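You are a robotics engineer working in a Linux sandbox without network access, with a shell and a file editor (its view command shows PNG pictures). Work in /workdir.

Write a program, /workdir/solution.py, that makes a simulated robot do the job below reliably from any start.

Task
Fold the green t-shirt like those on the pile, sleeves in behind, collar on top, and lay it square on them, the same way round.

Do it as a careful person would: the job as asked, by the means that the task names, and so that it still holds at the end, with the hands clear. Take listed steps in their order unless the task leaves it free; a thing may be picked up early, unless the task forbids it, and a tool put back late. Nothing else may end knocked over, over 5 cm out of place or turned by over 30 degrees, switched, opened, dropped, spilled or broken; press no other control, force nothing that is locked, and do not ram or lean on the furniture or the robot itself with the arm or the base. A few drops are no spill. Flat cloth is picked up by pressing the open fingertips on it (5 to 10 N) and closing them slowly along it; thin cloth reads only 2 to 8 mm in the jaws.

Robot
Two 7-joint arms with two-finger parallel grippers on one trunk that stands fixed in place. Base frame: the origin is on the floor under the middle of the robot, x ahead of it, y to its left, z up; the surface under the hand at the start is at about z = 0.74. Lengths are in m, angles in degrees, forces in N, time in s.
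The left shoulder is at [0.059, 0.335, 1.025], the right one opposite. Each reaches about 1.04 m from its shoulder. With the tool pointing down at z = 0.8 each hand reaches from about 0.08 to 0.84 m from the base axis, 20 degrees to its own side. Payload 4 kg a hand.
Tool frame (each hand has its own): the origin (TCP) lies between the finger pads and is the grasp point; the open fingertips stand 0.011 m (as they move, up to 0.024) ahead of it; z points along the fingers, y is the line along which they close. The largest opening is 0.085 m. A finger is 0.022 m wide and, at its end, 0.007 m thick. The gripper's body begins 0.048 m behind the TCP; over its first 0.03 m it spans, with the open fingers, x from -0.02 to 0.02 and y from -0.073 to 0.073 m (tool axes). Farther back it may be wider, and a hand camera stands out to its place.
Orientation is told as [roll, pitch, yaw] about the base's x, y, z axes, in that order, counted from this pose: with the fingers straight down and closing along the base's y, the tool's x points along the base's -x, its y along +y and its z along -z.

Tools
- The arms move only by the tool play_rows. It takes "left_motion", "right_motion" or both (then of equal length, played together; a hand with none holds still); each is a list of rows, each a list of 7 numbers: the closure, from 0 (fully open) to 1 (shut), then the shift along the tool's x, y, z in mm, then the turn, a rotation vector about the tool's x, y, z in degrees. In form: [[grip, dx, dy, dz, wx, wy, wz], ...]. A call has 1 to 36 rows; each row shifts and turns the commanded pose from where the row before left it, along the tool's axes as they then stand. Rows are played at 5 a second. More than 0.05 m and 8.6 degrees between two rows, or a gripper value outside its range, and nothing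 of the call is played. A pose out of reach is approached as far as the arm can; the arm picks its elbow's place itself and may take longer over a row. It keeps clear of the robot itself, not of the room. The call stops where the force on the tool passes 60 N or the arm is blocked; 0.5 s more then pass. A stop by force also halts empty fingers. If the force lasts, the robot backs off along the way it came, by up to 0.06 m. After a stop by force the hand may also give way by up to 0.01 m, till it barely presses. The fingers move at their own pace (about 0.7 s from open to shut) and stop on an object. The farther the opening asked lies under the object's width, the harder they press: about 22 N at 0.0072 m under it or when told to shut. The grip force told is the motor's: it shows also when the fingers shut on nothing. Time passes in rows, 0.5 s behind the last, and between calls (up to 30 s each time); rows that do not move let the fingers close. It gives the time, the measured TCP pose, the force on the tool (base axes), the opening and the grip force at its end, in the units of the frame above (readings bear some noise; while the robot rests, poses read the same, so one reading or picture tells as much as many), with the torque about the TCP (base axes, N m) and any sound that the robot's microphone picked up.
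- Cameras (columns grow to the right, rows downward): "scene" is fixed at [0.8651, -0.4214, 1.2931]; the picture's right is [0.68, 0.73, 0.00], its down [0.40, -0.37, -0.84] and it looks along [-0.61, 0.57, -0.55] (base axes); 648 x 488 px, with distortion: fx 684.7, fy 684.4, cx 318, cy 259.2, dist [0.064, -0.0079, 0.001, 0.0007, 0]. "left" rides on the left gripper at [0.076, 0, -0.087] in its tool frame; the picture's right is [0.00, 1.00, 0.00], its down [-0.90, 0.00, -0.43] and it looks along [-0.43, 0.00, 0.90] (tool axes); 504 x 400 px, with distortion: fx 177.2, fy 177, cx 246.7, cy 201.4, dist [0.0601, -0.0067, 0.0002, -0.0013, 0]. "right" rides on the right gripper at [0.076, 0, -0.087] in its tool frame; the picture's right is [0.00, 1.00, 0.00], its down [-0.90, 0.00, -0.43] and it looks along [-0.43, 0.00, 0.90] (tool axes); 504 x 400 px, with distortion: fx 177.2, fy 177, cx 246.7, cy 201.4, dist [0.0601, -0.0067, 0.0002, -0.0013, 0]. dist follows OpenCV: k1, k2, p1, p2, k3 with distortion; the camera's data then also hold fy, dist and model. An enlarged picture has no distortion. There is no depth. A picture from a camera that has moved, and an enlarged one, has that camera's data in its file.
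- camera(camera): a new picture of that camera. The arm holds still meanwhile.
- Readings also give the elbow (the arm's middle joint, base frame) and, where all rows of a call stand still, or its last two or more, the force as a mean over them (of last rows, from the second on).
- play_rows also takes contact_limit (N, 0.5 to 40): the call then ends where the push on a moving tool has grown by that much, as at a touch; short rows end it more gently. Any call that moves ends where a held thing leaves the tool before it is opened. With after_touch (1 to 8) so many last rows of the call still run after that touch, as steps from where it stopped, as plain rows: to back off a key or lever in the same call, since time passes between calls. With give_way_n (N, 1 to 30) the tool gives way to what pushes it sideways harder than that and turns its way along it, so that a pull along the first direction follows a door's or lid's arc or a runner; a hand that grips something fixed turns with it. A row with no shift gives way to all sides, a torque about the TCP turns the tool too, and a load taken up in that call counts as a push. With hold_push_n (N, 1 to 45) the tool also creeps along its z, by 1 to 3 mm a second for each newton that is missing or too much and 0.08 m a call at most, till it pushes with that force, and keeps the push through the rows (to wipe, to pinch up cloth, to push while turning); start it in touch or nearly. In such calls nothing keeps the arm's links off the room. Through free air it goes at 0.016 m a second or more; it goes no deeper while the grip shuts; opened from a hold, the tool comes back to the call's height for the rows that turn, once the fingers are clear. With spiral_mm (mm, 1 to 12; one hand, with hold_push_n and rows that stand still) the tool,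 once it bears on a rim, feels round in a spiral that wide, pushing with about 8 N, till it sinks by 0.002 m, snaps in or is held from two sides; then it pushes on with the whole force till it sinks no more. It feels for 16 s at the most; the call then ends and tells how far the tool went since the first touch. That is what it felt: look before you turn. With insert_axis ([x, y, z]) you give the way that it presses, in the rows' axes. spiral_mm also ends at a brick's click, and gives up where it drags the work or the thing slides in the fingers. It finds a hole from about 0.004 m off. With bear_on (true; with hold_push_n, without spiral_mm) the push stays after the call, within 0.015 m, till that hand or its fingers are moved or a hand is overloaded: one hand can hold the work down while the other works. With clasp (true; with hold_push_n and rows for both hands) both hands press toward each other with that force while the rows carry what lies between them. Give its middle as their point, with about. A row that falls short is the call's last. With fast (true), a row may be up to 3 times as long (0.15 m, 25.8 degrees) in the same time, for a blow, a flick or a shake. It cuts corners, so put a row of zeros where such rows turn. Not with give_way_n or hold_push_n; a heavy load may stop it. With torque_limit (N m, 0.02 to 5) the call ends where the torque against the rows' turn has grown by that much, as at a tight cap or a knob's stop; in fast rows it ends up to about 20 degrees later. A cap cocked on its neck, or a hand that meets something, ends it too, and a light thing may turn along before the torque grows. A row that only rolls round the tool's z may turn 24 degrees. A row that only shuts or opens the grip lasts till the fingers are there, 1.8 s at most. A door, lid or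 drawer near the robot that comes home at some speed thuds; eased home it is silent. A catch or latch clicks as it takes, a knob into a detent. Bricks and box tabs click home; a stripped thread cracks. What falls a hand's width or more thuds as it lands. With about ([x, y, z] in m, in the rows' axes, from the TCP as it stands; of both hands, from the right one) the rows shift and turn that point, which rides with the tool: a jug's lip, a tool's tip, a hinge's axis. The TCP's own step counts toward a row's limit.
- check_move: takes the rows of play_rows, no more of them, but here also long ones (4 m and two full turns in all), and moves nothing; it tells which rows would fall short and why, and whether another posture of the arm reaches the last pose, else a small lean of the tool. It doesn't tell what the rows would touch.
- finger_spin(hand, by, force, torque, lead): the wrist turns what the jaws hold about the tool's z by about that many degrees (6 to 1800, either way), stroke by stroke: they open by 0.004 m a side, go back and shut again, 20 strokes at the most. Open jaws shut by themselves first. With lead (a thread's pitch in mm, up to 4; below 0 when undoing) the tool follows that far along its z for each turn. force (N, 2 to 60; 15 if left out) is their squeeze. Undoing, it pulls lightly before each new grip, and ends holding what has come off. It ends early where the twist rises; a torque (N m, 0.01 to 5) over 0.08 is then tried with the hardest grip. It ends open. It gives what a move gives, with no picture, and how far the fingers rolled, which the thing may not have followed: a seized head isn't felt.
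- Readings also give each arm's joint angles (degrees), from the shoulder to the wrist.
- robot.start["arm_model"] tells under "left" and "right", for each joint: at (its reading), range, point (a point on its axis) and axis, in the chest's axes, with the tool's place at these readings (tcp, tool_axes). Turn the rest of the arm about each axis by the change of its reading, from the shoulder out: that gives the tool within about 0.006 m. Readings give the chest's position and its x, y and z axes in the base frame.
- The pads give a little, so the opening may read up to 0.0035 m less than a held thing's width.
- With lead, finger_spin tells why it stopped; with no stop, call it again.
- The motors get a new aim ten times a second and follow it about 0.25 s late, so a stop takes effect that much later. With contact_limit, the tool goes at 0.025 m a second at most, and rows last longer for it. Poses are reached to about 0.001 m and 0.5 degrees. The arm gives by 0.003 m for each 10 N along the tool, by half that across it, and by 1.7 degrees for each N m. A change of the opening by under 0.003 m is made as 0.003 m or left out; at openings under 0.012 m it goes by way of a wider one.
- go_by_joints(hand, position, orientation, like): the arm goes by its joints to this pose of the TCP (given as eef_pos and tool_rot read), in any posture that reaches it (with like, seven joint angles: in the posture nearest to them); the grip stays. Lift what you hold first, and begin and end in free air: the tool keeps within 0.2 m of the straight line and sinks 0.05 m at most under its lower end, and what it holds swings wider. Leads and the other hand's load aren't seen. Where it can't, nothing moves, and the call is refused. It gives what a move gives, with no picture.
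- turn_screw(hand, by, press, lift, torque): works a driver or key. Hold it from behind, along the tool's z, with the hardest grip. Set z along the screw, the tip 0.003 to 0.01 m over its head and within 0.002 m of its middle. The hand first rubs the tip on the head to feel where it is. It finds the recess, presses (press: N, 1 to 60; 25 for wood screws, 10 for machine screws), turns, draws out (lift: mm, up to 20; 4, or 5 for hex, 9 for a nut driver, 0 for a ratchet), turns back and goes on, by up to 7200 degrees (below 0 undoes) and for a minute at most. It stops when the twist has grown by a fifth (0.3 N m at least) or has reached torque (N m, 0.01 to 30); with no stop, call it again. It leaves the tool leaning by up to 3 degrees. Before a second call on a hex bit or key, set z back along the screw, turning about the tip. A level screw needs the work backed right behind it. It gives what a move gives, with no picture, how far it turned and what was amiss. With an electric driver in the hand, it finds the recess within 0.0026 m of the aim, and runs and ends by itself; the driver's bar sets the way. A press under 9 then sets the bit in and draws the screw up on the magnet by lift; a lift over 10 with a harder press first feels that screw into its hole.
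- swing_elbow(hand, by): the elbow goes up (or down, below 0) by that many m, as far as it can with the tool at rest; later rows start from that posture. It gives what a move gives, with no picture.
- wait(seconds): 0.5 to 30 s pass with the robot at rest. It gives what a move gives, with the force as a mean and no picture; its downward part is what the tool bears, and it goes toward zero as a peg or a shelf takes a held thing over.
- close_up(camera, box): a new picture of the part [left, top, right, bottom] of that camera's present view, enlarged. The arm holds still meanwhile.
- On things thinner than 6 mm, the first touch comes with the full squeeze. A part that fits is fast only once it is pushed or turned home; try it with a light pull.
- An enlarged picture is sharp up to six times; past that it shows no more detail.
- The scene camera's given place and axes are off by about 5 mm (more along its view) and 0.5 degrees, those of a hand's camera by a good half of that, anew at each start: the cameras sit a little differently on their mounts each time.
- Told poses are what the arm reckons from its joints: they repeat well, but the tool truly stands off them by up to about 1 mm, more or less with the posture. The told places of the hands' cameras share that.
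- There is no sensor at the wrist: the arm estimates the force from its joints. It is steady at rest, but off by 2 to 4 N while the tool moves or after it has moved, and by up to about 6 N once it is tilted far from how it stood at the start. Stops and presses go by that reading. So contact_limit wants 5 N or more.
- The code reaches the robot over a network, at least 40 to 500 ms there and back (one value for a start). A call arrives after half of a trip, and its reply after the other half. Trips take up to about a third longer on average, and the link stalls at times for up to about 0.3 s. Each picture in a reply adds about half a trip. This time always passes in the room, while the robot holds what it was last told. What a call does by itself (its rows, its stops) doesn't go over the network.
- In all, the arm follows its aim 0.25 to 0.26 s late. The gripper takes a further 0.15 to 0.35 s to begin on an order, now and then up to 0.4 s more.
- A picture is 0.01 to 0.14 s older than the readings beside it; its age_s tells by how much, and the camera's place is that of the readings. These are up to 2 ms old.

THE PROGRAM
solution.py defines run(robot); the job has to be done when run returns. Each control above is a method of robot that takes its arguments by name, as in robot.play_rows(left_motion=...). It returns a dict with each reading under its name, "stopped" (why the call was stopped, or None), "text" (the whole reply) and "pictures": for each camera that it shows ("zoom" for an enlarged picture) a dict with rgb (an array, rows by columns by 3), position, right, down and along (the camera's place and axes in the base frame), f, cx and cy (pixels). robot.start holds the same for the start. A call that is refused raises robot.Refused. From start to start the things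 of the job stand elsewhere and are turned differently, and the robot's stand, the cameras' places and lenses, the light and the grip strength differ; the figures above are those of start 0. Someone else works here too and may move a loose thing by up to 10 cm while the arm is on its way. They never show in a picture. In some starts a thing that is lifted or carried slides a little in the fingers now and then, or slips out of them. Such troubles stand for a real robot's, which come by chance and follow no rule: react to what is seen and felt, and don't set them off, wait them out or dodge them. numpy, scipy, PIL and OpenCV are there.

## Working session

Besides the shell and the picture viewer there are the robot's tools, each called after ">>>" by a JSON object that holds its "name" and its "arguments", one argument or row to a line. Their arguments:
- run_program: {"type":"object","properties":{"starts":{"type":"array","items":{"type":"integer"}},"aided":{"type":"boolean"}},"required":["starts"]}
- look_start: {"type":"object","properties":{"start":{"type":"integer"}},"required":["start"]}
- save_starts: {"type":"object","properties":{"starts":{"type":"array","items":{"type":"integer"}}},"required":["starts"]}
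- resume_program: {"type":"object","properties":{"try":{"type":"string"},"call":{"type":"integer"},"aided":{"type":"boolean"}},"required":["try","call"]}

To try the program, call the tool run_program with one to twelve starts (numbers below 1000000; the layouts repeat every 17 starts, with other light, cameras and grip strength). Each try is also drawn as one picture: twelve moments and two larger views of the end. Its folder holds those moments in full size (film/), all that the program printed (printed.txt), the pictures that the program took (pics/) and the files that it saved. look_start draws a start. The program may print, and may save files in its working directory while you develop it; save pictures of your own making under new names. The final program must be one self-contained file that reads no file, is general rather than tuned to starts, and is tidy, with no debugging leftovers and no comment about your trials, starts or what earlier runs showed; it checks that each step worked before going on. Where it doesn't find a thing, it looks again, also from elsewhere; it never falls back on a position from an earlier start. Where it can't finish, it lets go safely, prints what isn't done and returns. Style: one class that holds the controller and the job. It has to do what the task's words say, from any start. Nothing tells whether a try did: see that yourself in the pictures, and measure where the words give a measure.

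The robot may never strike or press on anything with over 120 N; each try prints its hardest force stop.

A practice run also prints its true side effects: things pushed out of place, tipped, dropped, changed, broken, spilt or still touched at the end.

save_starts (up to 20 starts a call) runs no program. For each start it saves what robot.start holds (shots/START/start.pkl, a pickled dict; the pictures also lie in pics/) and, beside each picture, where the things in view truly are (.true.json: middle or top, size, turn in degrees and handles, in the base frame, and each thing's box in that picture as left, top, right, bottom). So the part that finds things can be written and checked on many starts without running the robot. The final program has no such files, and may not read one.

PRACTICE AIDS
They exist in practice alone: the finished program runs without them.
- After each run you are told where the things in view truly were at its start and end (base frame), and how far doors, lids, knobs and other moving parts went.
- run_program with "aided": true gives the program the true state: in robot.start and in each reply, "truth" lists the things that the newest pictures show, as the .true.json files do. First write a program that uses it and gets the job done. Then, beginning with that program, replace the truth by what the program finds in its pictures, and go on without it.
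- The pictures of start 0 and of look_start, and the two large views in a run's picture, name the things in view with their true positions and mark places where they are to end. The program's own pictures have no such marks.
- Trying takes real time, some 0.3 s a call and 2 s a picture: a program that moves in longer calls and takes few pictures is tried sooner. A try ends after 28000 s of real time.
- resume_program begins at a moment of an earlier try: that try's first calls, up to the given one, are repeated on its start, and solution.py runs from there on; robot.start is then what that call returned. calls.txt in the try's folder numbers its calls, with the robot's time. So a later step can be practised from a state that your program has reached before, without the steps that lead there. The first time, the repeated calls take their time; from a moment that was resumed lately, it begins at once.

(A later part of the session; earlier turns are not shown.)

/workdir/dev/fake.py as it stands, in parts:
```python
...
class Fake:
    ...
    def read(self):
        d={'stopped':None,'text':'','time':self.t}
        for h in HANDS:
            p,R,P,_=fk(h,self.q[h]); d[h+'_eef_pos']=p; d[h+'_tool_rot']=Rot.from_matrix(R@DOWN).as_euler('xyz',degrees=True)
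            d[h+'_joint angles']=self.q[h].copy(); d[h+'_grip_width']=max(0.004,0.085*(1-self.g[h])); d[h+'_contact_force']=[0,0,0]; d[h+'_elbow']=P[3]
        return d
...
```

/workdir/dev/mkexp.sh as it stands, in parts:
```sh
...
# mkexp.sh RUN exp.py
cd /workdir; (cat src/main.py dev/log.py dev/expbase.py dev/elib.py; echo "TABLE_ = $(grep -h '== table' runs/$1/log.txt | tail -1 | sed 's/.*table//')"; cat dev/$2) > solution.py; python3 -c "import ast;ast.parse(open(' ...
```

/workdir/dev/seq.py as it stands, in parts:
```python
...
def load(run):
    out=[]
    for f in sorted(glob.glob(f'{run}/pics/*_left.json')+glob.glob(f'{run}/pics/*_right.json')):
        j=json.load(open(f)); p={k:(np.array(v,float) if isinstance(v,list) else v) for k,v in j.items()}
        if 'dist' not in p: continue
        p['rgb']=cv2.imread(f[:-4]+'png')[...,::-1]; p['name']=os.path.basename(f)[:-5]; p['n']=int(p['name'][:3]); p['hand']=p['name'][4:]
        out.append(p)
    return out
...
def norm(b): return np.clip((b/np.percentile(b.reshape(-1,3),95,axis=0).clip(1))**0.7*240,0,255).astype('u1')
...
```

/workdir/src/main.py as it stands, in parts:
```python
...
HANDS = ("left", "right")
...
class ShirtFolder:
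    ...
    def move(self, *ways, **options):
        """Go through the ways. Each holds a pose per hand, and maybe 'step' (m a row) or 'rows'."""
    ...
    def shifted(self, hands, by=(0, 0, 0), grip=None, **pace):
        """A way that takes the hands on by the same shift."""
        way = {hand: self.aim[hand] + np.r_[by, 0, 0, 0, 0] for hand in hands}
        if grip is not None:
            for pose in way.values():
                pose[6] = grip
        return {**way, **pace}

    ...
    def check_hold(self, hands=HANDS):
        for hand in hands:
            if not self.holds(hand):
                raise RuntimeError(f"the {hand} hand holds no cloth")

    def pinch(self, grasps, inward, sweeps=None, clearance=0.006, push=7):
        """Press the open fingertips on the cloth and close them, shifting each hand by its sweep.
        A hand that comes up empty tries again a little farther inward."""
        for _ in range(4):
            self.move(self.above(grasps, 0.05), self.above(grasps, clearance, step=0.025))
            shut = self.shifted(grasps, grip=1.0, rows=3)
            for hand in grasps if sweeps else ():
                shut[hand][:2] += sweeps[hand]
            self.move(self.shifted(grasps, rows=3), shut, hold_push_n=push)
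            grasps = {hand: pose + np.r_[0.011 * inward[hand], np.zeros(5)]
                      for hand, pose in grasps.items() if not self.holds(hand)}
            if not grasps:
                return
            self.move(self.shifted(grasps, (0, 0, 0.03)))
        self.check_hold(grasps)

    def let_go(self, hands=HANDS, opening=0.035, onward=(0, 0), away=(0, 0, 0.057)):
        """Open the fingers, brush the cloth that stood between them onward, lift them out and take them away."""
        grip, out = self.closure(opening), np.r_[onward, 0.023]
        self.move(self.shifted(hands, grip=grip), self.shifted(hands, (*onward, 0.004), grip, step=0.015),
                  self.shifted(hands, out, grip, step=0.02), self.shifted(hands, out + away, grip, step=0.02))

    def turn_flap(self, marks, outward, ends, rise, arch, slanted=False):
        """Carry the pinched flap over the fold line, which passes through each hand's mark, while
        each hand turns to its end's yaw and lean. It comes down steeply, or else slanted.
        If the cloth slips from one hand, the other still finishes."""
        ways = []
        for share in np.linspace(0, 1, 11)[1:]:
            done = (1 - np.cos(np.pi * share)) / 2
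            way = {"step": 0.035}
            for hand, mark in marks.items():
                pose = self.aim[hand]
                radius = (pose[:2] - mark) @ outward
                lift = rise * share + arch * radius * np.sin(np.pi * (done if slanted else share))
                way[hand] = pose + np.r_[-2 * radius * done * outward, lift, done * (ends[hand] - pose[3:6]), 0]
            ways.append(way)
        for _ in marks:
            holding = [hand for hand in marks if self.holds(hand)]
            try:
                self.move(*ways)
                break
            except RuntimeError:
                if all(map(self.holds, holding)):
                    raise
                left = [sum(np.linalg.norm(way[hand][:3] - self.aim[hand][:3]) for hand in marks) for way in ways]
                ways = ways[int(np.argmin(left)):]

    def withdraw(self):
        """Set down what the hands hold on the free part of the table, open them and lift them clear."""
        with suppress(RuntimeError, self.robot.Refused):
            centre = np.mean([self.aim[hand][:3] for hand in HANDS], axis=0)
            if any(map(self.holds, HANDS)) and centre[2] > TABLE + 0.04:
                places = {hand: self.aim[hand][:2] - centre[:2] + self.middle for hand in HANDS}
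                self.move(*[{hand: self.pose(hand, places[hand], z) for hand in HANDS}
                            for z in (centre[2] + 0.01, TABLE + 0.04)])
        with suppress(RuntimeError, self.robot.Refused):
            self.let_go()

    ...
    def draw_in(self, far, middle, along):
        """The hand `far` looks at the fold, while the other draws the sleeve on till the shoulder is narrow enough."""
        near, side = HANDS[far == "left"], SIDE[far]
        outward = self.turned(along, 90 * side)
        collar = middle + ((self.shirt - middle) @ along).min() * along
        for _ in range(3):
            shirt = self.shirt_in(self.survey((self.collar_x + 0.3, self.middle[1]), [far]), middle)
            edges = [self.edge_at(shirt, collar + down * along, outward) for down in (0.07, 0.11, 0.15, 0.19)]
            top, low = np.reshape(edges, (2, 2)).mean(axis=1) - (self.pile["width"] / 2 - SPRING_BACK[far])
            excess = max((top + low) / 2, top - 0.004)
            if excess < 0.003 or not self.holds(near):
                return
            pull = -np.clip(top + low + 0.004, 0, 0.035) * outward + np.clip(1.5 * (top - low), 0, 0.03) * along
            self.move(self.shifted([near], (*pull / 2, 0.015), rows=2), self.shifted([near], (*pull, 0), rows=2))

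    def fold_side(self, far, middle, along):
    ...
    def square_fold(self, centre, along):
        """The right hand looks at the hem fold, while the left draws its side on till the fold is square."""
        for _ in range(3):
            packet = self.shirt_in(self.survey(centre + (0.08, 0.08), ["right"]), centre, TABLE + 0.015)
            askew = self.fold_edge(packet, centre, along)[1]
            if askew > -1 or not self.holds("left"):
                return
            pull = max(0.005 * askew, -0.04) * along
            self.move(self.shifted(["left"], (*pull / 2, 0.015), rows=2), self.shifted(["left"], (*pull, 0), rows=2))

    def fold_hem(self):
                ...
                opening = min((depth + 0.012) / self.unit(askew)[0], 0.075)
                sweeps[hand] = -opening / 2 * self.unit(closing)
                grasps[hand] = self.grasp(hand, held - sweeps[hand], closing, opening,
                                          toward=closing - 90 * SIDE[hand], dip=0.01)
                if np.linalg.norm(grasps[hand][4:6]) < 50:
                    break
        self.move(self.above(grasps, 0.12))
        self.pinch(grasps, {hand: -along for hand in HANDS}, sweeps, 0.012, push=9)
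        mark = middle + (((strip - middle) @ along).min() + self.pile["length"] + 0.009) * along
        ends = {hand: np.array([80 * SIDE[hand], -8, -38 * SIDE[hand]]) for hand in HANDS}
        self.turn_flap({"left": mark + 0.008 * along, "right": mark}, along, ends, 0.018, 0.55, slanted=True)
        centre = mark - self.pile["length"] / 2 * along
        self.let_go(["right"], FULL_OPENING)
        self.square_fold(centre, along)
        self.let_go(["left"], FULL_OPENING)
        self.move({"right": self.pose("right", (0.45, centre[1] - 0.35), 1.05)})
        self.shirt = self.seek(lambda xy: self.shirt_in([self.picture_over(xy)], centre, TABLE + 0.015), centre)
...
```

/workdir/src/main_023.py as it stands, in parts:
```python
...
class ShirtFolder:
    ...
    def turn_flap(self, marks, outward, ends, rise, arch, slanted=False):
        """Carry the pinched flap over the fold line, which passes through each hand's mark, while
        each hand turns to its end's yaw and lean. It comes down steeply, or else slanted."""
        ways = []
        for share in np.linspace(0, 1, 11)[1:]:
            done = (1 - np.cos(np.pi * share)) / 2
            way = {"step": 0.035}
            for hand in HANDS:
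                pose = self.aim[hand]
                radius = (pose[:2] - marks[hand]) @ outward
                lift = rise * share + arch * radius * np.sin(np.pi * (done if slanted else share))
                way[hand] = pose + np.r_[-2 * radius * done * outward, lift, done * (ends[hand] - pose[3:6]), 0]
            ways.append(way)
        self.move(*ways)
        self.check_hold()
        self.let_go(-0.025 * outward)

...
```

```bash
cd /workdir; python3 - <<'EOF'
s=open('src/main.py').read()
def rep(a,b,n=1):
    global s
    assert s.count(a)==n,(a,s.count(a))
    s=s.replace(a,b)
rep("""            self.move(self.shifted(grasps, (0, 0, 0.03)))
        self.check_hold(grasps)
""","""            self.let_go(grasps, 0.015, away=(0, 0, 0.027))
        self.check_hold(grasps)
""")
rep('''    def turn_flap(self, marks''','''    def carry_on(self, *ways):
        """Go through the ways to their end, even if the cloth slips from a hand."""
        hands = [hand for hand in HANDS if hand in ways[0]]
        for _ in hands:
            try:
                return self.move(*ways)
            except RuntimeError as fault:
                if "left the tool" not in str(fault):
                    raise
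            gaps = [sum(np.linalg.norm(way[hand][:3] - self.aim[hand][:3]) for hand in hands) for way in ways]
            ways = ways[int(np.argmin(gaps)):]
        return self.move(*ways)

    def draw_on(self, hand, pull):
        """Draw the cloth in that hand on by a short hop."""
        self.carry_on(self.shifted([hand], (*pull / 2, 0.015), rows=2), self.shifted([hand], (*pull, 0), rows=2))

    def turn_flap(self, marks''')
rep('''It comes down steeply, or else slanted.
        If the cloth slips from one hand, the other still finishes."""''','''It comes down steeply, or else slanted."""''')
a=s.index("        for _ in marks:\n            holding"); b=s.index("    def withdraw")
s=s[:a]+"        self.carry_on(*ways)\n\n"+s[b:]
rep("""            self.move(self.shifted([near], (*pull / 2, 0.015), rows=2), self.shifted([near], (*pull, 0), rows=2))
""","""            self.draw_on(near, pull)
""")
rep("""            pull = max(0.005 * askew, -0.04) * along
            self.move(self.shifted(["left"], (*pull / 2, 0.015), rows=2), self.shifted(["left"], (*pull, 0), rows=2))
""","""            self.draw_on("left", max(0.005 * askew, -0.04) * along)
""")
rep('self.pile["length"] + 0.009) * along','self.pile["length"] + 0.006) * along')
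open('src/main.py','w').write(s)
EOF
diff src/main.py src/main_064.py; cp src/main.py solution.py; python3 dev/kdry.py 7 16 2>&1 | tail -8; sed -n '/def withdraw/,/def picture/p' src/main.py
```

```text
246c246
<             self.let_go(grasps, 0.015, away=(0, 0, 0.027))
---
>             self.move(self.shifted(grasps, (0, 0, 0.03)))
255,271d254
<     def carry_on(self, *ways):
<         """Go through the ways to their end, even if the cloth slips from a hand."""
<         hands = [hand for hand in HANDS if hand in ways[0]]
<         for _ in hands:
<             try:
<                 return self.move(*ways)
<             except RuntimeError as fault:
<                 if "left the tool" not in str(fault):
<                     raise
<             gaps = [sum(np.linalg.norm(way[hand][:3] - self.aim[hand][:3]) for hand in hands) for way in ways]
<             ways = ways[int(np.argmin(gaps)):]
<         return self.move(*ways)
< 
<     def draw_on(self, hand, pull):
<         """Draw the cloth in that hand on by a short hop."""
<         self.carry_on(self.shifted([hand], (*pull / 2, 0.015), rows=2), self.shifted([hand], (*pull, 0), rows=2))
< 
274c257,258
<         each hand turns to its end's yaw and lean. It comes down steeply, or else slanted."""
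---
>         each hand turns to its end's yaw and lean. It comes down steeply, or else slanted.
>         If the cloth slips from one hand, the other still finishes."""
285c269,278
<         self.carry_on(*ways)
---
>         for _ in marks:
>             holding = [hand for hand in marks if self.holds(hand)]
>             try:
>                 self.move(*ways)
>                 break
>             except RuntimeError:
>                 if all(map(self.holds, holding)):
>                     raise
>                 left = [sum(np.linalg.norm(way[hand][:3] - self.aim[hand][:3]) for hand in marks) for way in ways]
>                 ways = ways[int(np.argmin(left)):]
663c656
<             self.draw_on(near, pull)
---
>             self.move(self.shifted([near], (*pull / 2, 0.015), rows=2), self.shifted([near], (*pull, 0), rows=2))
700c693,694
<             self.draw_on("left", max(0.005 * askew, -0.04) * along)
---
>             pull = max(0.005 * askew, -0.04) * along
>             self.move(self.shifted(["left"], (*pull / 2, 0.015), rows=2), self.shifted(["left"], (*pull, 0), rows=2))
722c716
<         mark = middle + (((strip - middle) @ along).min() + self.pile["length"] + 0.006) * along
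---
>         mark = middle + (((strip - middle) @ along).min() + self.pile["length"] + 0.009) * along
quarter    err 0.000(7) clear 0.202(16) cam 0.200(7) q4 115(16) q6lo 14(16) q6hi 103(7) q7 113(7) q3 49(7) wall 0.166(7) low 0.092(7)
spread     err 0.000(16) clear 0.187(7) cam 0.252(16) q4 128(16) q6lo 19(16) q6hi 106(16) q7 159(16) q3 36(16) wall 0.082(7) low 0.117(16)
smooth     err 0.000(16) clear 0.408(16) cam 0.253(16) q4 128(16) q6lo 20(16) q6hi 100(7) q7 132(7) q3 17(16) wall 0.166(7) low 0.120(7)
side left  err 0.000(16) clear 0.196(7) cam 0.237(16) q4 118(7) q6lo 15(16) q6hi 117(16) q7 129(16) q3 98(16) wall 0.166(7) low 0.130(16)
side right err 0.000(7) clear 0.189(7) cam 0.238(16) q4 122(16) q6lo 15(7) q6hi 116(16) q7 124(7) q3 96(16) wall 0.166(7) low 0.129(7)
hem        err 0.000(16) clear 0.299(7) cam 0.146(7) q4 127(16) q6lo 14(7) q6hi 100(7) q7 120(7) q3 47(7) wall 0.158(7) low 0.144(7)
stack      err 0.000(7) clear 0.187(16) cam 0.125(7) q4 131(7) q6lo 3(7) q6hi 100(7) q7 147(16) q3 44(7) wall 0.075(16) low 0.127(16)
time [264, 274]
    def withdraw(self):
        """Set down what the hands hold on the free part of the table, open them and lift them clear."""
        with suppress(RuntimeError, self.robot.Refused):
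            centre = np.mean([self.aim[hand][:3] for hand in HANDS], axis=0)
            if any(map(self.holds, HANDS)) and centre[2] > TABLE + 0.04:
                places = {hand: self.aim[hand][:2] - centre[:2] + self.middle for hand in HANDS}
                self.move(*[{hand: self.pose(hand, places[hand], z) for hand in HANDS}
                            for z in (centre[2] + 0.01, TABLE + 0.04)])
        with suppress(RuntimeError, self.robot.Refused):
            self.let_go()

    # ------------------------------------------------------------------ eyes

    def picture(self, hand):
```

```bash
cd /workdir; python3 - <<'EOF'
import pickle, numpy as np
D=pickle.load(open('/tmp/wid.pkl','rb'))
N=list(D); g=lambda k:np.array([D[n][k] for n in N])
print('len-plen',(g('len')-g('plen')).mean(),(g('len')-g('plen')).std(),'pl-plen',(g('pl')-g('plen')).std(), 'plen',g('plen').std())
for k in D[N[0]]:
    r=np.corrcoef(g(k),g('len')-g('plen'))[0,1]; r2=np.corrcoef(g(k),g('pl')-g('plen'))[0,1]; r3=np.corrcoef(g(k),g('len')-g('pl'))[0,1]
    if max(abs(r),abs(r2),abs(r3))>.3: print(k,round(r,2),round(r2,2),round(r3,2))
EOF
for r in runs/064*; do echo $r $(wc -l < $r/calls.txt); done
```

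```text
len-plen 16.43743787456512 8.501697180411071 pl-plen 5.135482021420481 plen 2.404810010653316
pw 0.27 0.04 0.34
len 0.97 0.62 0.81
pl 0.7 0.9 0.21
px -0.35 -0.27 -0.25
far 0.68 0.57 0.46
near 0.54 0.21 0.57
sr1 -0.22 -0.0 -0.3
f4 0.28 0.32 0.11
fr4 0.2 0.32 0.01
runs/064_start211 109
runs/064_start212 131
runs/064_start213 126
runs/064_start214 123
runs/064_start215 115
runs/064_start216 110
runs/064_start217 122
runs/064_start218 130
runs/064_start219 116
runs/064_start220 77
runs/064_start221 123
runs/064_start222 114
```

```bash
cd /workdir; cp src/main.py src/main_067.py; cmp src/main.py solution.py; awk 'length>120' solution.py | wc -l
```

```text
0
```

>>> {"name": "run_program", "arguments": {
  "starts": [220,223,224,225,226,227,228,229,230,231,232,233]
}}

```text
start 220: the program ran to its end; ended at 279 s after 114 calls; force stops 0; side effects: none; picture: runs/067_start220/film.png
truly, at the start (base frame, m): green t-shirt middle [0.404, 0.101, 0.753], its own corners (two of the hem, then the upper outer ends) [[0.599, -0.124, 0.742], [0.599, 0.296, 0.741], [0.279, 0.355, 0.752], [0.294, -0.132, 0.776]], the middle of its top edge [0.267, 0.112, 0.743], 45% lying open; small martini glass middle [0.567, -0.295, 0.796], turned 90.0 degrees; folded green t-shirt middle [0.415, 0.533, 0.769], turned -89.0 degrees; folded green t-shirt middle [0.432, 0.538, 0.749], turned -92.0 degrees; carafe stopper middle [0.56, -0.368, 0.758], turned 90.0 degrees; small holder middle [0.56, -0.396, 0.746], turned -90.0 degrees; atomiser cap middle [0.56, -0.422, 0.764], turned 90.0 degrees; napkin middle [0.379, -0.395, 0.74], its own corners [[0.245, -0.259, 0.741], [0.241, -0.519, 0.742], [0.504, -0.526, 0.741], [0.508, -0.266, 0.741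]], 100% lying open; laundry basket middle [0.78, 0.54, 0.777], turned -90.0 degrees; copper cup middle [0.567, -0.496, 0.761], turned 90.0 degrees
truly, at the end (base frame, m): green t-shirt middle [0.399, 0.534, 0.793], its own corners (two of the hem, then the upper outer ends) [[0.51, 0.577, 0.785], [0.558, 0.458, 0.781], [0.461, 0.541, 0.788], [0.478, 0.577, 0.792]], the middle of its top edge [0.583, 0.535, 0.781], 27% lying open; small martini glass middle [0.567, -0.295, 0.796], turned 90.0 degrees; folded green t-shirt middle [0.415, 0.533, 0.769], turned -89.0 degrees; napkin middle [0.379, -0.395, 0.74], its own corners [[0.245, -0.259, 0.741], [0.241, -0.519, 0.742], [0.504, -0.526, 0.741], [0.508, -0.266, 0.741]], 100% lying open; folded green t-shirt middle [0.432, 0.538, 0.749], turned -92.0 degrees
The shirt lies folded on the pile.

start 223: the program ran to its end; ended at 299 s after 113 calls; force stops 0; side effects: none; picture: runs/067_start223/film.png
truly, at the start (base frame, m): green t-shirt middle [0.42, -0.125, 0.753], its own corners (two of the hem, then the upper outer ends) [[0.603, -0.36, 0.742], [0.624, 0.061, 0.741], [0.308, 0.136, 0.751], [0.298, -0.352, 0.777]], the middle of its top edge [0.284, -0.107, 0.742], 45% lying open; small martini glass middle [0.567, -0.495, 0.796], turned 90.0 degrees; carafe stopper middle [0.56, -0.568, 0.758], turned 90.0 degrees; small holder middle [0.56, -0.596, 0.746], turned -90.0 degrees; atomiser cap middle [0.56, -0.622, 0.764], turned 90.0 degrees; napkin middle [0.378, -0.595, 0.74], its own corners [[0.245, -0.459, 0.741], [0.241, -0.719, 0.742], [0.504, -0.726, 0.741], [0.508, -0.466, 0.741]], 100% lying open; folded green t-shirt middle [0.409, 0.329, 0.769], turned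 -88.0 degrees; copper cup middle [0.567, -0.696, 0.761], turned 90.0 degrees; folded green t-shirt middle [0.425, 0.336, 0.749], turned -90.0 degrees
truly, at the end (base frame, m): green t-shirt middle [0.377, 0.331, 0.795], its own corners (two of the hem, then the upper outer ends) [[0.483, 0.355, 0.781], [0.505, 0.267, 0.781], [0.437, 0.392, 0.806], [0.475, 0.316, 0.802]], the middle of its top edge [0.566, 0.329, 0.781], 27% lying open; folded green t-shirt middle [0.409, 0.329, 0.769], turned -88.0 degrees; folded green t-shirt middle [0.425, 0.336, 0.749], turned -90.0 degrees
The shirt lies folded on the pile.

start 224: the program ran to its end; ended at 262 s after 110 calls; force stops 0; side effects: none; picture: runs/067_start224/film.png
truly, at the start (base frame, m): green t-shirt middle [0.497, -0.049, 0.753], its own corners (two of the hem, then the upper outer ends) [[0.69, -0.276, 0.742], [0.697, 0.148, 0.741], [0.376, 0.208, 0.75], [0.385, -0.28, 0.777]], the middle of its top edge [0.361, -0.036, 0.742], 45% lying open; small martini glass middle [0.617, -0.395, 0.796], turned 90.0 degrees; folded green t-shirt middle [0.473, 0.426, 0.769], turned -89.0 degrees; folded green t-shirt middle [0.491, 0.431, 0.749], turned -91.0 degrees; carafe stopper middle [0.61, -0.468, 0.758], turned 90.0 degrees; napkin middle [0.429, -0.495, 0.74], its own corners [[0.295, -0.359, 0.741], [0.291, -0.619, 0.742], [0.554, -0.626, 0.741], [0.558, -0.366, 0.741]], 100% lying open; small holder middle [0.61, -0.496, 0.746], turned -90.0 degrees; atomiser cap middle [0.61, -0.522, 0.764], turned 90.0 degrees
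truly, at the end (base frame, m): green t-shirt middle [0.455, 0.425, 0.794], its own corners (two of the hem, then the upper outer ends) [[0.575, 0.503, 0.781], [0.589, 0.377, 0.781], [0.561, 0.423, 0.804], [0.539, 0.455, 0.784]], the middle of its top edge [0.635, 0.433, 0.781], 28% lying open; folded green t-shirt middle [0.473, 0.426, 0.769], turned -89.0 degrees; small martini glass middle [0.617, -0.395, 0.796], turned 90.0 degrees; folded green t-shirt middle [0.491, 0.431, 0.749], turned -91.0 degrees
The shirt lies folded on the pile.

start 225: the program ran to its end; ended at 266 s after 110 calls; force stops 0; side effects: none; picture: runs/067_start225/film.png
truly, at the start (base frame, m): green t-shirt middle [0.498, -0.004, 0.753], its own corners (two of the hem, then the upper outer ends) [[0.702, -0.221, 0.742], [0.684, 0.2, 0.741], [0.362, 0.246, 0.75], [0.398, -0.241, 0.777]], the middle of its top edge [0.361, 0.001, 0.742], 45% lying open; small martini glass middle [0.617, -0.345, 0.796], turned 90.0 degrees; folded green t-shirt middle [0.46, 0.479, 0.769], turned -90.0 degrees; folded green t-shirt middle [0.477, 0.482, 0.749], turned -93.0 degrees; carafe stopper middle [0.61, -0.418, 0.758], turned 90.0 degrees; small holder middle [0.61, -0.446, 0.746], turned -90.0 degrees; napkin middle [0.429, -0.445, 0.74], its own corners [[0.295, -0.309, 0.741], [0.291, -0.569, 0.742], [0.554, -0.576, 0.741], [0.558, -0.316, 0.741]], 100% lying open; atomiser cap middle [0.61, -0.472, 0.764], turned 90.0 degrees
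truly, at the end (base frame, m): green t-shirt middle [0.431, 0.475, 0.793], its own corners (two of the hem, then the upper outer ends) [[0.57, 0.529, 0.781], [0.576, 0.421, 0.791], [0.512, 0.465, 0.793], [0.531, 0.466, 0.803]], the middle of its top edge [0.599, 0.45, 0.781], 28% lying open; small martini glass middle [0.617, -0.345, 0.796], turned 90.0 degrees; folded green t-shirt middle [0.46, 0.479, 0.769], turned -90.0 degrees; folded green t-shirt middle [0.477, 0.482, 0.749], turned -93.0 degrees; napkin middle [0.429, -0.445, 0.74], its own corners [[0.295, -0.309, 0.741], [0.291, -0.569, 0.742], [0.554, -0.576, 0.741], [0.558, -0.316, 0.741]], 100% lying open
The shirt lies folded on the pile.

start 226: the program ran to its end; ended at 311 s after 123 calls; force stops 0; side effects: none; picture: runs/067_start226/film.png
truly, at the start (base frame, m): green t-shirt middle [0.445, -0.116, 0.753], its own corners (two of the hem, then the upper outer ends) [[0.674, -0.307, 0.742], [0.608, 0.112, 0.741], [0.282, 0.116, 0.75], [0.374, -0.362, 0.778]], the middle of its top edge [0.308, -0.127, 0.742], 45% lying open; small martini glass middle [0.567, -0.445, 0.796], turned 90.0 degrees; folded green t-shirt middle [0.423, 0.376, 0.769], turned -89.0 degrees; carafe stopper middle [0.56, -0.518, 0.758], turned 90.0 degrees; folded green t-shirt middle [0.441, 0.381, 0.749], turned -91.0 degrees; napkin middle [0.379, -0.545, 0.74], its own corners [[0.245, -0.409, 0.741], [0.241, -0.669, 0.742], [0.504, -0.676, 0.741], [0.508, -0.416, 0.741]], 100% lying open; small holder middle [0.56, -0.546, 0.746], turned -90.0 degrees; atomiser cap middle [0.56, -0.572, 0.764], turned 90.0 degrees; laundry basket middle [0.78, 0.39, 0.777], turned -90.0 degrees
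truly, at the end (base frame, m): green t-shirt middle [0.403, 0.376, 0.792], its own corners (two of the hem, then the upper outer ends) [[0.54, 0.451, 0.781], [0.545, 0.299, 0.781], [0.449, 0.334, 0.784], [0.486, 0.358, 0.804]], the middle of its top edge [0.586, 0.377, 0.781], 28% lying open; small martini glass middle [0.567, -0.445, 0.796], turned 90.0 degrees
The shirt lies folded on the pile.

start 227: the program ran to its end; ended at 275 s after 123 calls; force stops 0; side effects: none; picture: runs/067_start227/film.png
truly, at the start (base frame, m): green t-shirt middle [0.402, -0.023, 0.753], its own corners (two of the hem, then the upper outer ends) [[0.601, -0.244, 0.742], [0.595, 0.18, 0.741], [0.272, 0.23, 0.751], [0.296, -0.257, 0.777]], the middle of its top edge [0.265, -0.014, 0.742], 45% lying open; small martini glass middle [0.567, -0.395, 0.796], turned 90.0 degrees; folded green t-shirt middle [0.424, 0.426, 0.769], turned -89.0 degrees; folded green t-shirt middle [0.441, 0.431, 0.749], turned -91.0 degrees; carafe stopper middle [0.56, -0.468, 0.758], turned 90.0 degrees; small holder middle [0.56, -0.496, 0.746], turned -90.0 degrees; atomiser cap middle [0.56, -0.522, 0.764], turned 90.0 degrees; laundry basket middle [0.78, 0.44, 0.777], turned -90.0 degrees; napkin middle [0.378, -0.495, 0.74], its own corners [[0.245, -0.359, 0.741], [0.241, -0.619, 0.742], [0.504, -0.626, 0.741], [0.508, -0.366, 0.741]], 100% lying open
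truly, at the end (base frame, m): green t-shirt middle [0.404, 0.414, 0.794], its own corners (two of the hem, then the upper outer ends) [[0.542, 0.499, 0.781], [0.539, 0.37, 0.781], [0.443, 0.374, 0.788], [0.437, 0.38, 0.806]], the middle of its top edge [0.592, 0.41, 0.781], 28% lying open; folded green t-shirt middle [0.423, 0.426, 0.769], turned -89.0 degrees; folded green t-shirt middle [0.441, 0.431, 0.749], turned -91.0 degrees
The shirt lies folded on the pile.

start 228: the program ran to its end; ended at 274 s after 119 calls; force stops 0; side effects: none; picture: runs/067_start228/film.png
truly, at the start (base frame, m): green t-shirt middle [0.538, -0.135, 0.753], its own corners (two of the hem, then the upper outer ends) [[0.718, -0.372, 0.742], [0.747, 0.051, 0.741], [0.43, 0.129, 0.75], [0.414, -0.359, 0.778]], the middle of its top edge [0.402, -0.115, 0.742], 46% lying open; small martini glass middle [0.667, -0.495, 0.796], turned 90.0 degrees; carafe stopper middle [0.66, -0.568, 0.758], turned 90.0 degrees; napkin middle [0.479, -0.595, 0.74], its own corners [[0.345, -0.459, 0.741], [0.341, -0.719, 0.742], [0.604, -0.726, 0.741], [0.608, -0.466, 0.741]], 100% lying open; atomiser cap middle [0.66, -0.622, 0.764], turned 90.0 degrees; small holder middle [0.66, -0.596, 0.746], turned -90.0 degrees; copper cup middle [0.667, -0.696, 0.761], turned 90.0 degrees; folded green t-shirt middle [0.523, 0.326, 0.769], turned -89.0 degrees; folded green t-shirt middle [0.541, 0.331, 0.749], turned -91.0 degrees
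truly, at the end (base frame, m): green t-shirt middle [0.502, 0.321, 0.793], its own corners (two of the hem, then the upper outer ends) [[0.649, 0.438, 0.781], [0.674, 0.235, 0.781], [0.591, 0.304, 0.8], [0.583, 0.342, 0.808]], the middle of its top edge [0.677, 0.323, 0.781], 29% lying open; folded green t-shirt middle [0.523, 0.326, 0.769], turned -89.0 degrees; folded green t-shirt middle [0.541, 0.331, 0.749], turned -91.0 degrees
The shirt lies folded on the pile.

start 229: the program ran to its end; ended at 290 s after 123 calls; force stops 0; side effects: none; picture: runs/067_start229/film.png
truly, at the start (base frame, m): green t-shirt middle [0.42, 0.023, 0.753], its own corners (two of the hem, then the upper outer ends) [[0.624, -0.194, 0.742], [0.606, 0.227, 0.741], [0.285, 0.273, 0.75], [0.32, -0.213, 0.778]], the middle of its top edge [0.283, 0.028, 0.742], 45% lying open; small martini glass middle [0.567, -0.345, 0.796], turned 90.0 degrees; folded green t-shirt middle [0.415, 0.483, 0.769], turned -89.0 degrees; folded green t-shirt middle [0.432, 0.488, 0.749], turned -91.0 degrees; carafe stopper middle [0.56, -0.418, 0.758], turned 90.0 degrees
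truly, at the end (base frame, m): green t-shirt middle [0.397, 0.48, 0.793], its own corners (two of the hem, then the upper outer ends) [[0.539, 0.564, 0.781], [0.555, 0.407, 0.791], [0.448, 0.52, 0.792], [0.473, 0.466, 0.809]], the middle of its top edge [0.579, 0.468, 0.781], 28% lying open; folded green t-shirt middle [0.415, 0.483, 0.769], turned -89.0 degrees; folded green t-shirt middle [0.432, 0.488, 0.749], turned -91.0 degrees
The shirt lies folded on the pile.

start 230: the program ran to its end; ended at 270 s after 117 calls; force stops 0; side effects: none; picture: runs/067_start230/film.png
truly, at the start (base frame, m): green t-shirt middle [0.485, -0.132, 0.753], its own corners (two of the hem, then the upper outer ends) [[0.673, -0.363, 0.742], [0.688, 0.06, 0.741], [0.368, 0.127, 0.751], [0.368, -0.361, 0.777]], the middle of its top edge [0.349, -0.117, 0.742], 45% lying open; small martini glass middle [0.617, -0.495, 0.796], turned 90.0 degrees; folded green t-shirt middle [0.474, 0.332, 0.769], turned -88.0 degrees; folded green t-shirt middle [0.491, 0.338, 0.749], turned -90.0 degrees; carafe stopper middle [0.61, -0.568, 0.758], turned 90.0 degrees; napkin middle [0.429, -0.595, 0.74], its own corners [[0.295, -0.459, 0.741], [0.291, -0.719, 0.742], [0.554, -0.726, 0.741], [0.558, -0.466, 0.741]], 100% lying open
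truly, at the end (base frame, m): green t-shirt middle [0.457, 0.325, 0.794], its own corners (two of the hem, then the upper outer ends) [[0.586, 0.373, 0.788], [0.586, 0.271, 0.781], [0.554, 0.301, 0.79], [0.55, 0.335, 0.804]], the middle of its top edge [0.643, 0.334, 0.781], 27% lying open; folded green t-shirt middle [0.474, 0.332, 0.769], turned -88.0 degrees; folded green t-shirt middle [0.491, 0.338, 0.749], turned -90.0 degrees
The shirt lies folded on the pile.

start 231: the program ran to its end; ended at 320 s after 122 calls; force stops 0; side effects: none; picture: runs/067_start231/film.png
truly, at the start (base frame, m): green t-shirt middle [0.399, 0.082, 0.753], its own corners (two of the hem, then the upper outer ends) [[0.594, -0.144, 0.742], [0.594, 0.277, 0.741], [0.276, 0.338, 0.75], [0.289, -0.15, 0.777]], the middle of its top edge [0.263, 0.093, 0.742], 45% lying open; folded green t-shirt middle [0.424, 0.526, 0.769], turned -89.0 degrees; small martini glass middle [0.567, -0.295, 0.796], turned 90.0 degrees; folded green t-shirt middle [0.441, 0.531, 0.749], turned -91.0 degrees
truly, at the end (base frame, m): green t-shirt middle [0.404, 0.523, 0.794], its own corners (two of the hem, then the upper outer ends) [[0.518, 0.578, 0.781], [0.574, 0.43, 0.783], [0.475, 0.558, 0.789], [0.461, 0.628, 0.803]], the middle of its top edge [0.585, 0.51, 0.781], 27% lying open; small martini glass middle [0.567, -0.295, 0.796], turned 90.0 degrees; folded green t-shirt middle [0.423, 0.526, 0.769], turned -89.0 degrees; napkin middle [0.378, -0.395, 0.74], its own corners [[0.245, -0.259, 0.741], [0.241, -0.519, 0.742], [0.504, -0.526, 0.741], [0.508, -0.266, 0.741]], 100% lying open; folded green t-shirt middle [0.441, 0.531, 0.749], turned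 -91.0 degrees
The shirt lies folded on the pile.

start 232: the program ran to its end; ended at 300 s after 119 calls; force stops 0; side effects: none; picture: runs/067_start232/film.png
truly, at the start (base frame, m): green t-shirt middle [0.539, -0.054, 0.753], its own corners (two of the hem, then the upper outer ends) [[0.74, -0.274, 0.742], [0.728, 0.147, 0.741], [0.407, 0.199, 0.75], [0.435, -0.289, 0.777]], the middle of its top edge [0.402, -0.046, 0.742], 45% lying open; folded green t-shirt middle [0.523, 0.424, 0.769], turned -86.0 degrees; small martini glass middle [0.667, -0.395, 0.796], turned 90.0 degrees; folded green t-shirt middle [0.538, 0.433, 0.749], turned -89.0 degrees
truly, at the end (base frame, m): green t-shirt middle [0.503, 0.427, 0.793], its own corners (two of the hem, then the upper outer ends) [[0.618, 0.492, 0.781], [0.645, 0.376, 0.781], [0.575, 0.404, 0.784], [0.585, 0.482, 0.802]], the middle of its top edge [0.683, 0.453, 0.781], 28% lying open; folded green t-shirt middle [0.523, 0.424, 0.769], turned -86.0 degrees; folded green t-shirt middle [0.538, 0.433, 0.749], turned -89.0 degrees
The shirt lies folded on the pile.

start 233: the program ran to its end; ended at 322 s after 124 calls; force stops 0; side effects: none; picture: runs/067_start233/film.png
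truly, at the start (base frame, m): green t-shirt middle [0.556, 0.074, 0.753], its own corners (two of the hem, then the upper outer ends) [[0.743, -0.158, 0.742], [0.757, 0.263, 0.741], [0.44, 0.333, 0.751], [0.438, -0.154, 0.778]], the middle of its top edge [0.42, 0.09, 0.742], 45% lying open; folded green t-shirt middle [0.523, 0.526, 0.769], turned -89.0 degrees; folded green t-shirt middle [0.54, 0.531, 0.749], turned -91.0 degrees; small martini glass middle [0.667, -0.295, 0.796], turned 90.0 degrees; napkin middle [0.479, -0.395, 0.74], its own corners [[0.345, -0.259, 0.741], [0.341, -0.519, 0.742], [0.604, -0.526, 0.741], [0.608, -0.266, 0.741]], 100% lying open; carafe stopper middle [0.66, -0.368, 0.758], turned 90.0 degrees
truly, at the end (base frame, m): green t-shirt middle [0.51, 0.526, 0.793], its own corners (two of the hem, then the upper outer ends) [[0.635, 0.582, 0.789], [0.667, 0.456, 0.781], [0.584, 0.53, 0.785], [0.601, 0.544, 0.796]], the middle of its top edge [0.687, 0.506, 0.781], 29% lying open; small martini glass middle [0.667, -0.295, 0.796], turned 90.0 degrees; folded green t-shirt middle [0.523, 0.526, 0.769], turned -89.0 degrees; napkin middle [0.479, -0.395, 0.74], its own corners [[0.345, -0.259, 0.741], [0.341, -0.519, 0.742], [0.604, -0.526, 0.741], [0.608, -0.266, 0.741]], 100% lying open; folded green t-shirt middle [0.54, 0.531, 0.749], turned -91.0 degrees; carafe stopper middle [0.66, -0.368, 0.758], turned 90.0 degrees
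The shirt lies folded on the pile.
```

```bash
cd /workdir; cmp src/main.py solution.py && echo same; python3 dev/final.py 067; python3 dev/reg.py 067; cd dev; python3 wid.py 067
```

```text
same
067_start220 L+3 R+0 far+8 near+12 280x372 (277x351)
067_start223 L-1 R-6 far-7 near+22 265x361 (273x347)
067_start224 L+5 R+2 far+2 near+9 289x367 (280x355)
067_start225 L+0 R+12 far-6 near+16 286x360 (275x350)
067_start226 L+9 R+4 far+0 near+6 290x355 (276x349)
067_start227 L+0 R+7 far+5 near+3 284x362 (277x352)
067_start228 L+16 R+13 far-7 near+4 308x350 (278x353)
067_start229 L+7 R+6 far+2 near+7 295x367 (282x358)
067_start230 L-4 R+7 far+5 near+8 280x366 (277x352)
067_start231 L+0 R+10 far-3 near+7 289x359 (279x355)
067_start232 L+9 R+2 far+3 near+18 288x372 (276x351)
067_start233 L+8 R+15 far+0 near+0 298x347 (274x348)
          side   hem   sho strip    pk  fold  neck  text  near  bowl   txt shmid    px    py
067_220   -2.5   2.1  -2.6  -2.2  -1.8  -3.4   5.2   0.1   3.4  -0.8  -1.8   1.2   4.1   5.4
067_223   -1.0   1.6  -2.1  -2.4  -3.3  -1.9  -9.2  -2.4  -0.4   0.3   3.2   1.0   4.1   3.3
067_224   -2.5   0.4  -0.3  -3.1  -3.4  -3.8  -0.1  -0.1  -0.8   0.8   0.5  -0.1   4.7   4.3
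067_225   -1.3   3.8   1.0  -2.3  -2.7  -1.0  -4.1  -6.1  -0.6 -18.2  -6.5  -7.0   4.6   4.8
067_226    0.2   2.9   1.2  -1.1  -0.2  -1.5   2.6  -1.1   0.7  -3.4  -2.7   2.7   4.2   3.8
067_227   -1.2   1.2  -1.1  -1.9  -1.1  -2.5  -0.1   0.1   1.0 -14.7  -8.7  -5.3   4.3   4.3
067_228    1.0   1.5   0.9   1.1  -0.5   0.4   4.4   0.8   1.1  -8.2  -7.5   2.6   5.2   3.3
067_229   -1.7  -0.7  -2.3  -1.8  -2.2  -3.0  -6.8  -2.7  -1.9  -5.2  -1.8   0.7   4.2   4.8
067_230    0.2   3.1   1.5  -0.1  -3.2  -1.0   4.4   0.6   0.6  -2.5  -1.9  -6.6   4.7   3.3
067_231   -3.6   0.4  -4.5  -4.0  -4.0  -5.3  -0.2  -0.1   1.0  -7.5  -4.6  -6.5   4.2   5.3
067_232   -3.2   2.1  -2.8  -3.6  -2.6  -3.8   9.7   2.3   3.6   7.2   2.2   3.9   5.2   4.3
067_233   -2.3   1.8  -2.6  -0.5  -0.3  -1.1  -5.5  -2.5   0.1 -13.0  -4.9  -3.0   5.2   5.3
mean      -1.5   1.7  -1.1  -1.8  -2.1  -2.3   0.0  -0.9   0.7  -5.4  -2.9  -1.4   4.6   4.3
sd         1.4   1.2   1.9   1.4   1.2   1.5   5.4   2.1   1.6   7.0   3.6   3.9   0.4   0.8
          pw   rl   rr   s0   s1   s2   s3   s4   s5   s6   k0   k1   k2   k3   f4   f3   f2   f1   f0    L    R    W   pl  len  far near
067_220  271  308  347  243  246  243  240  241  241  236  240  242  242  250  270  280  270  260  254  141  138  280  335  374  184  189
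067_223  268  300  307  246  248  247  248  246  240  228  238  238  237  241  262  260  264  254  248  135  130  265  332  359  165  194
067_224  277  306  302  236  242  243  242  244  244  238  238  249  251  255  282  290  282  270  260  146  143  290  333  368  179  189
067_225  271  284  291  238  251  252  252  248  238  228  238  247  249  254  280  286  280  269  258  136  150  287  326  361  169  192
067_226  271  301  337  240  242  244  248  246  234  218  238  240  246  262  288  288  282  268  256  148  142  291  330  356  173  182
067_227  273  319  341  240  240  236  236  236  236  230  240  246  250  255  278  282  280  266  262  138  146  285  331  363  181  182
067_228  273  302  294  238  244  254  260  264  264  256  242  258  262  274  306  296  288  276  273  157  152  310  323  350  168  182
067_229  277  298  317  242  248  250  248  250  246  237  250  254  252  264  286  296  282  272  266  148  147  296  329  367  180  186
067_230  273  294  289  246  244  242  240  240  234  220  247  246  243  247  274  277  270  264  258  133  146  279  335  367  181  186
067_231  273  301  333  235  237  238  236  238  236  230  234  242  247  249  284  288  276  264  260  139  149  289  330  358  172  185
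067_232  271  280  329  246  247  242  234  233  230  220  244  244  239  250  289  283  271  259  254  148  140  289  336  373  178  194
067_233  269  271  339  250  262  266  269  272  271  262  236  250  260  270  284  294  290  282  270  146  151  297  328  347  172  174
mean 67  273  297  319  242  246  246  246  246  243  233  240  246  248  256  282  285  278  267  260  143  145  288  331  362  175  186
sd         3   13   21    4    6    8   10   11   12   13    5    5    7    9   10    9    7    7    7    7    6   10    4    8    6    6
```

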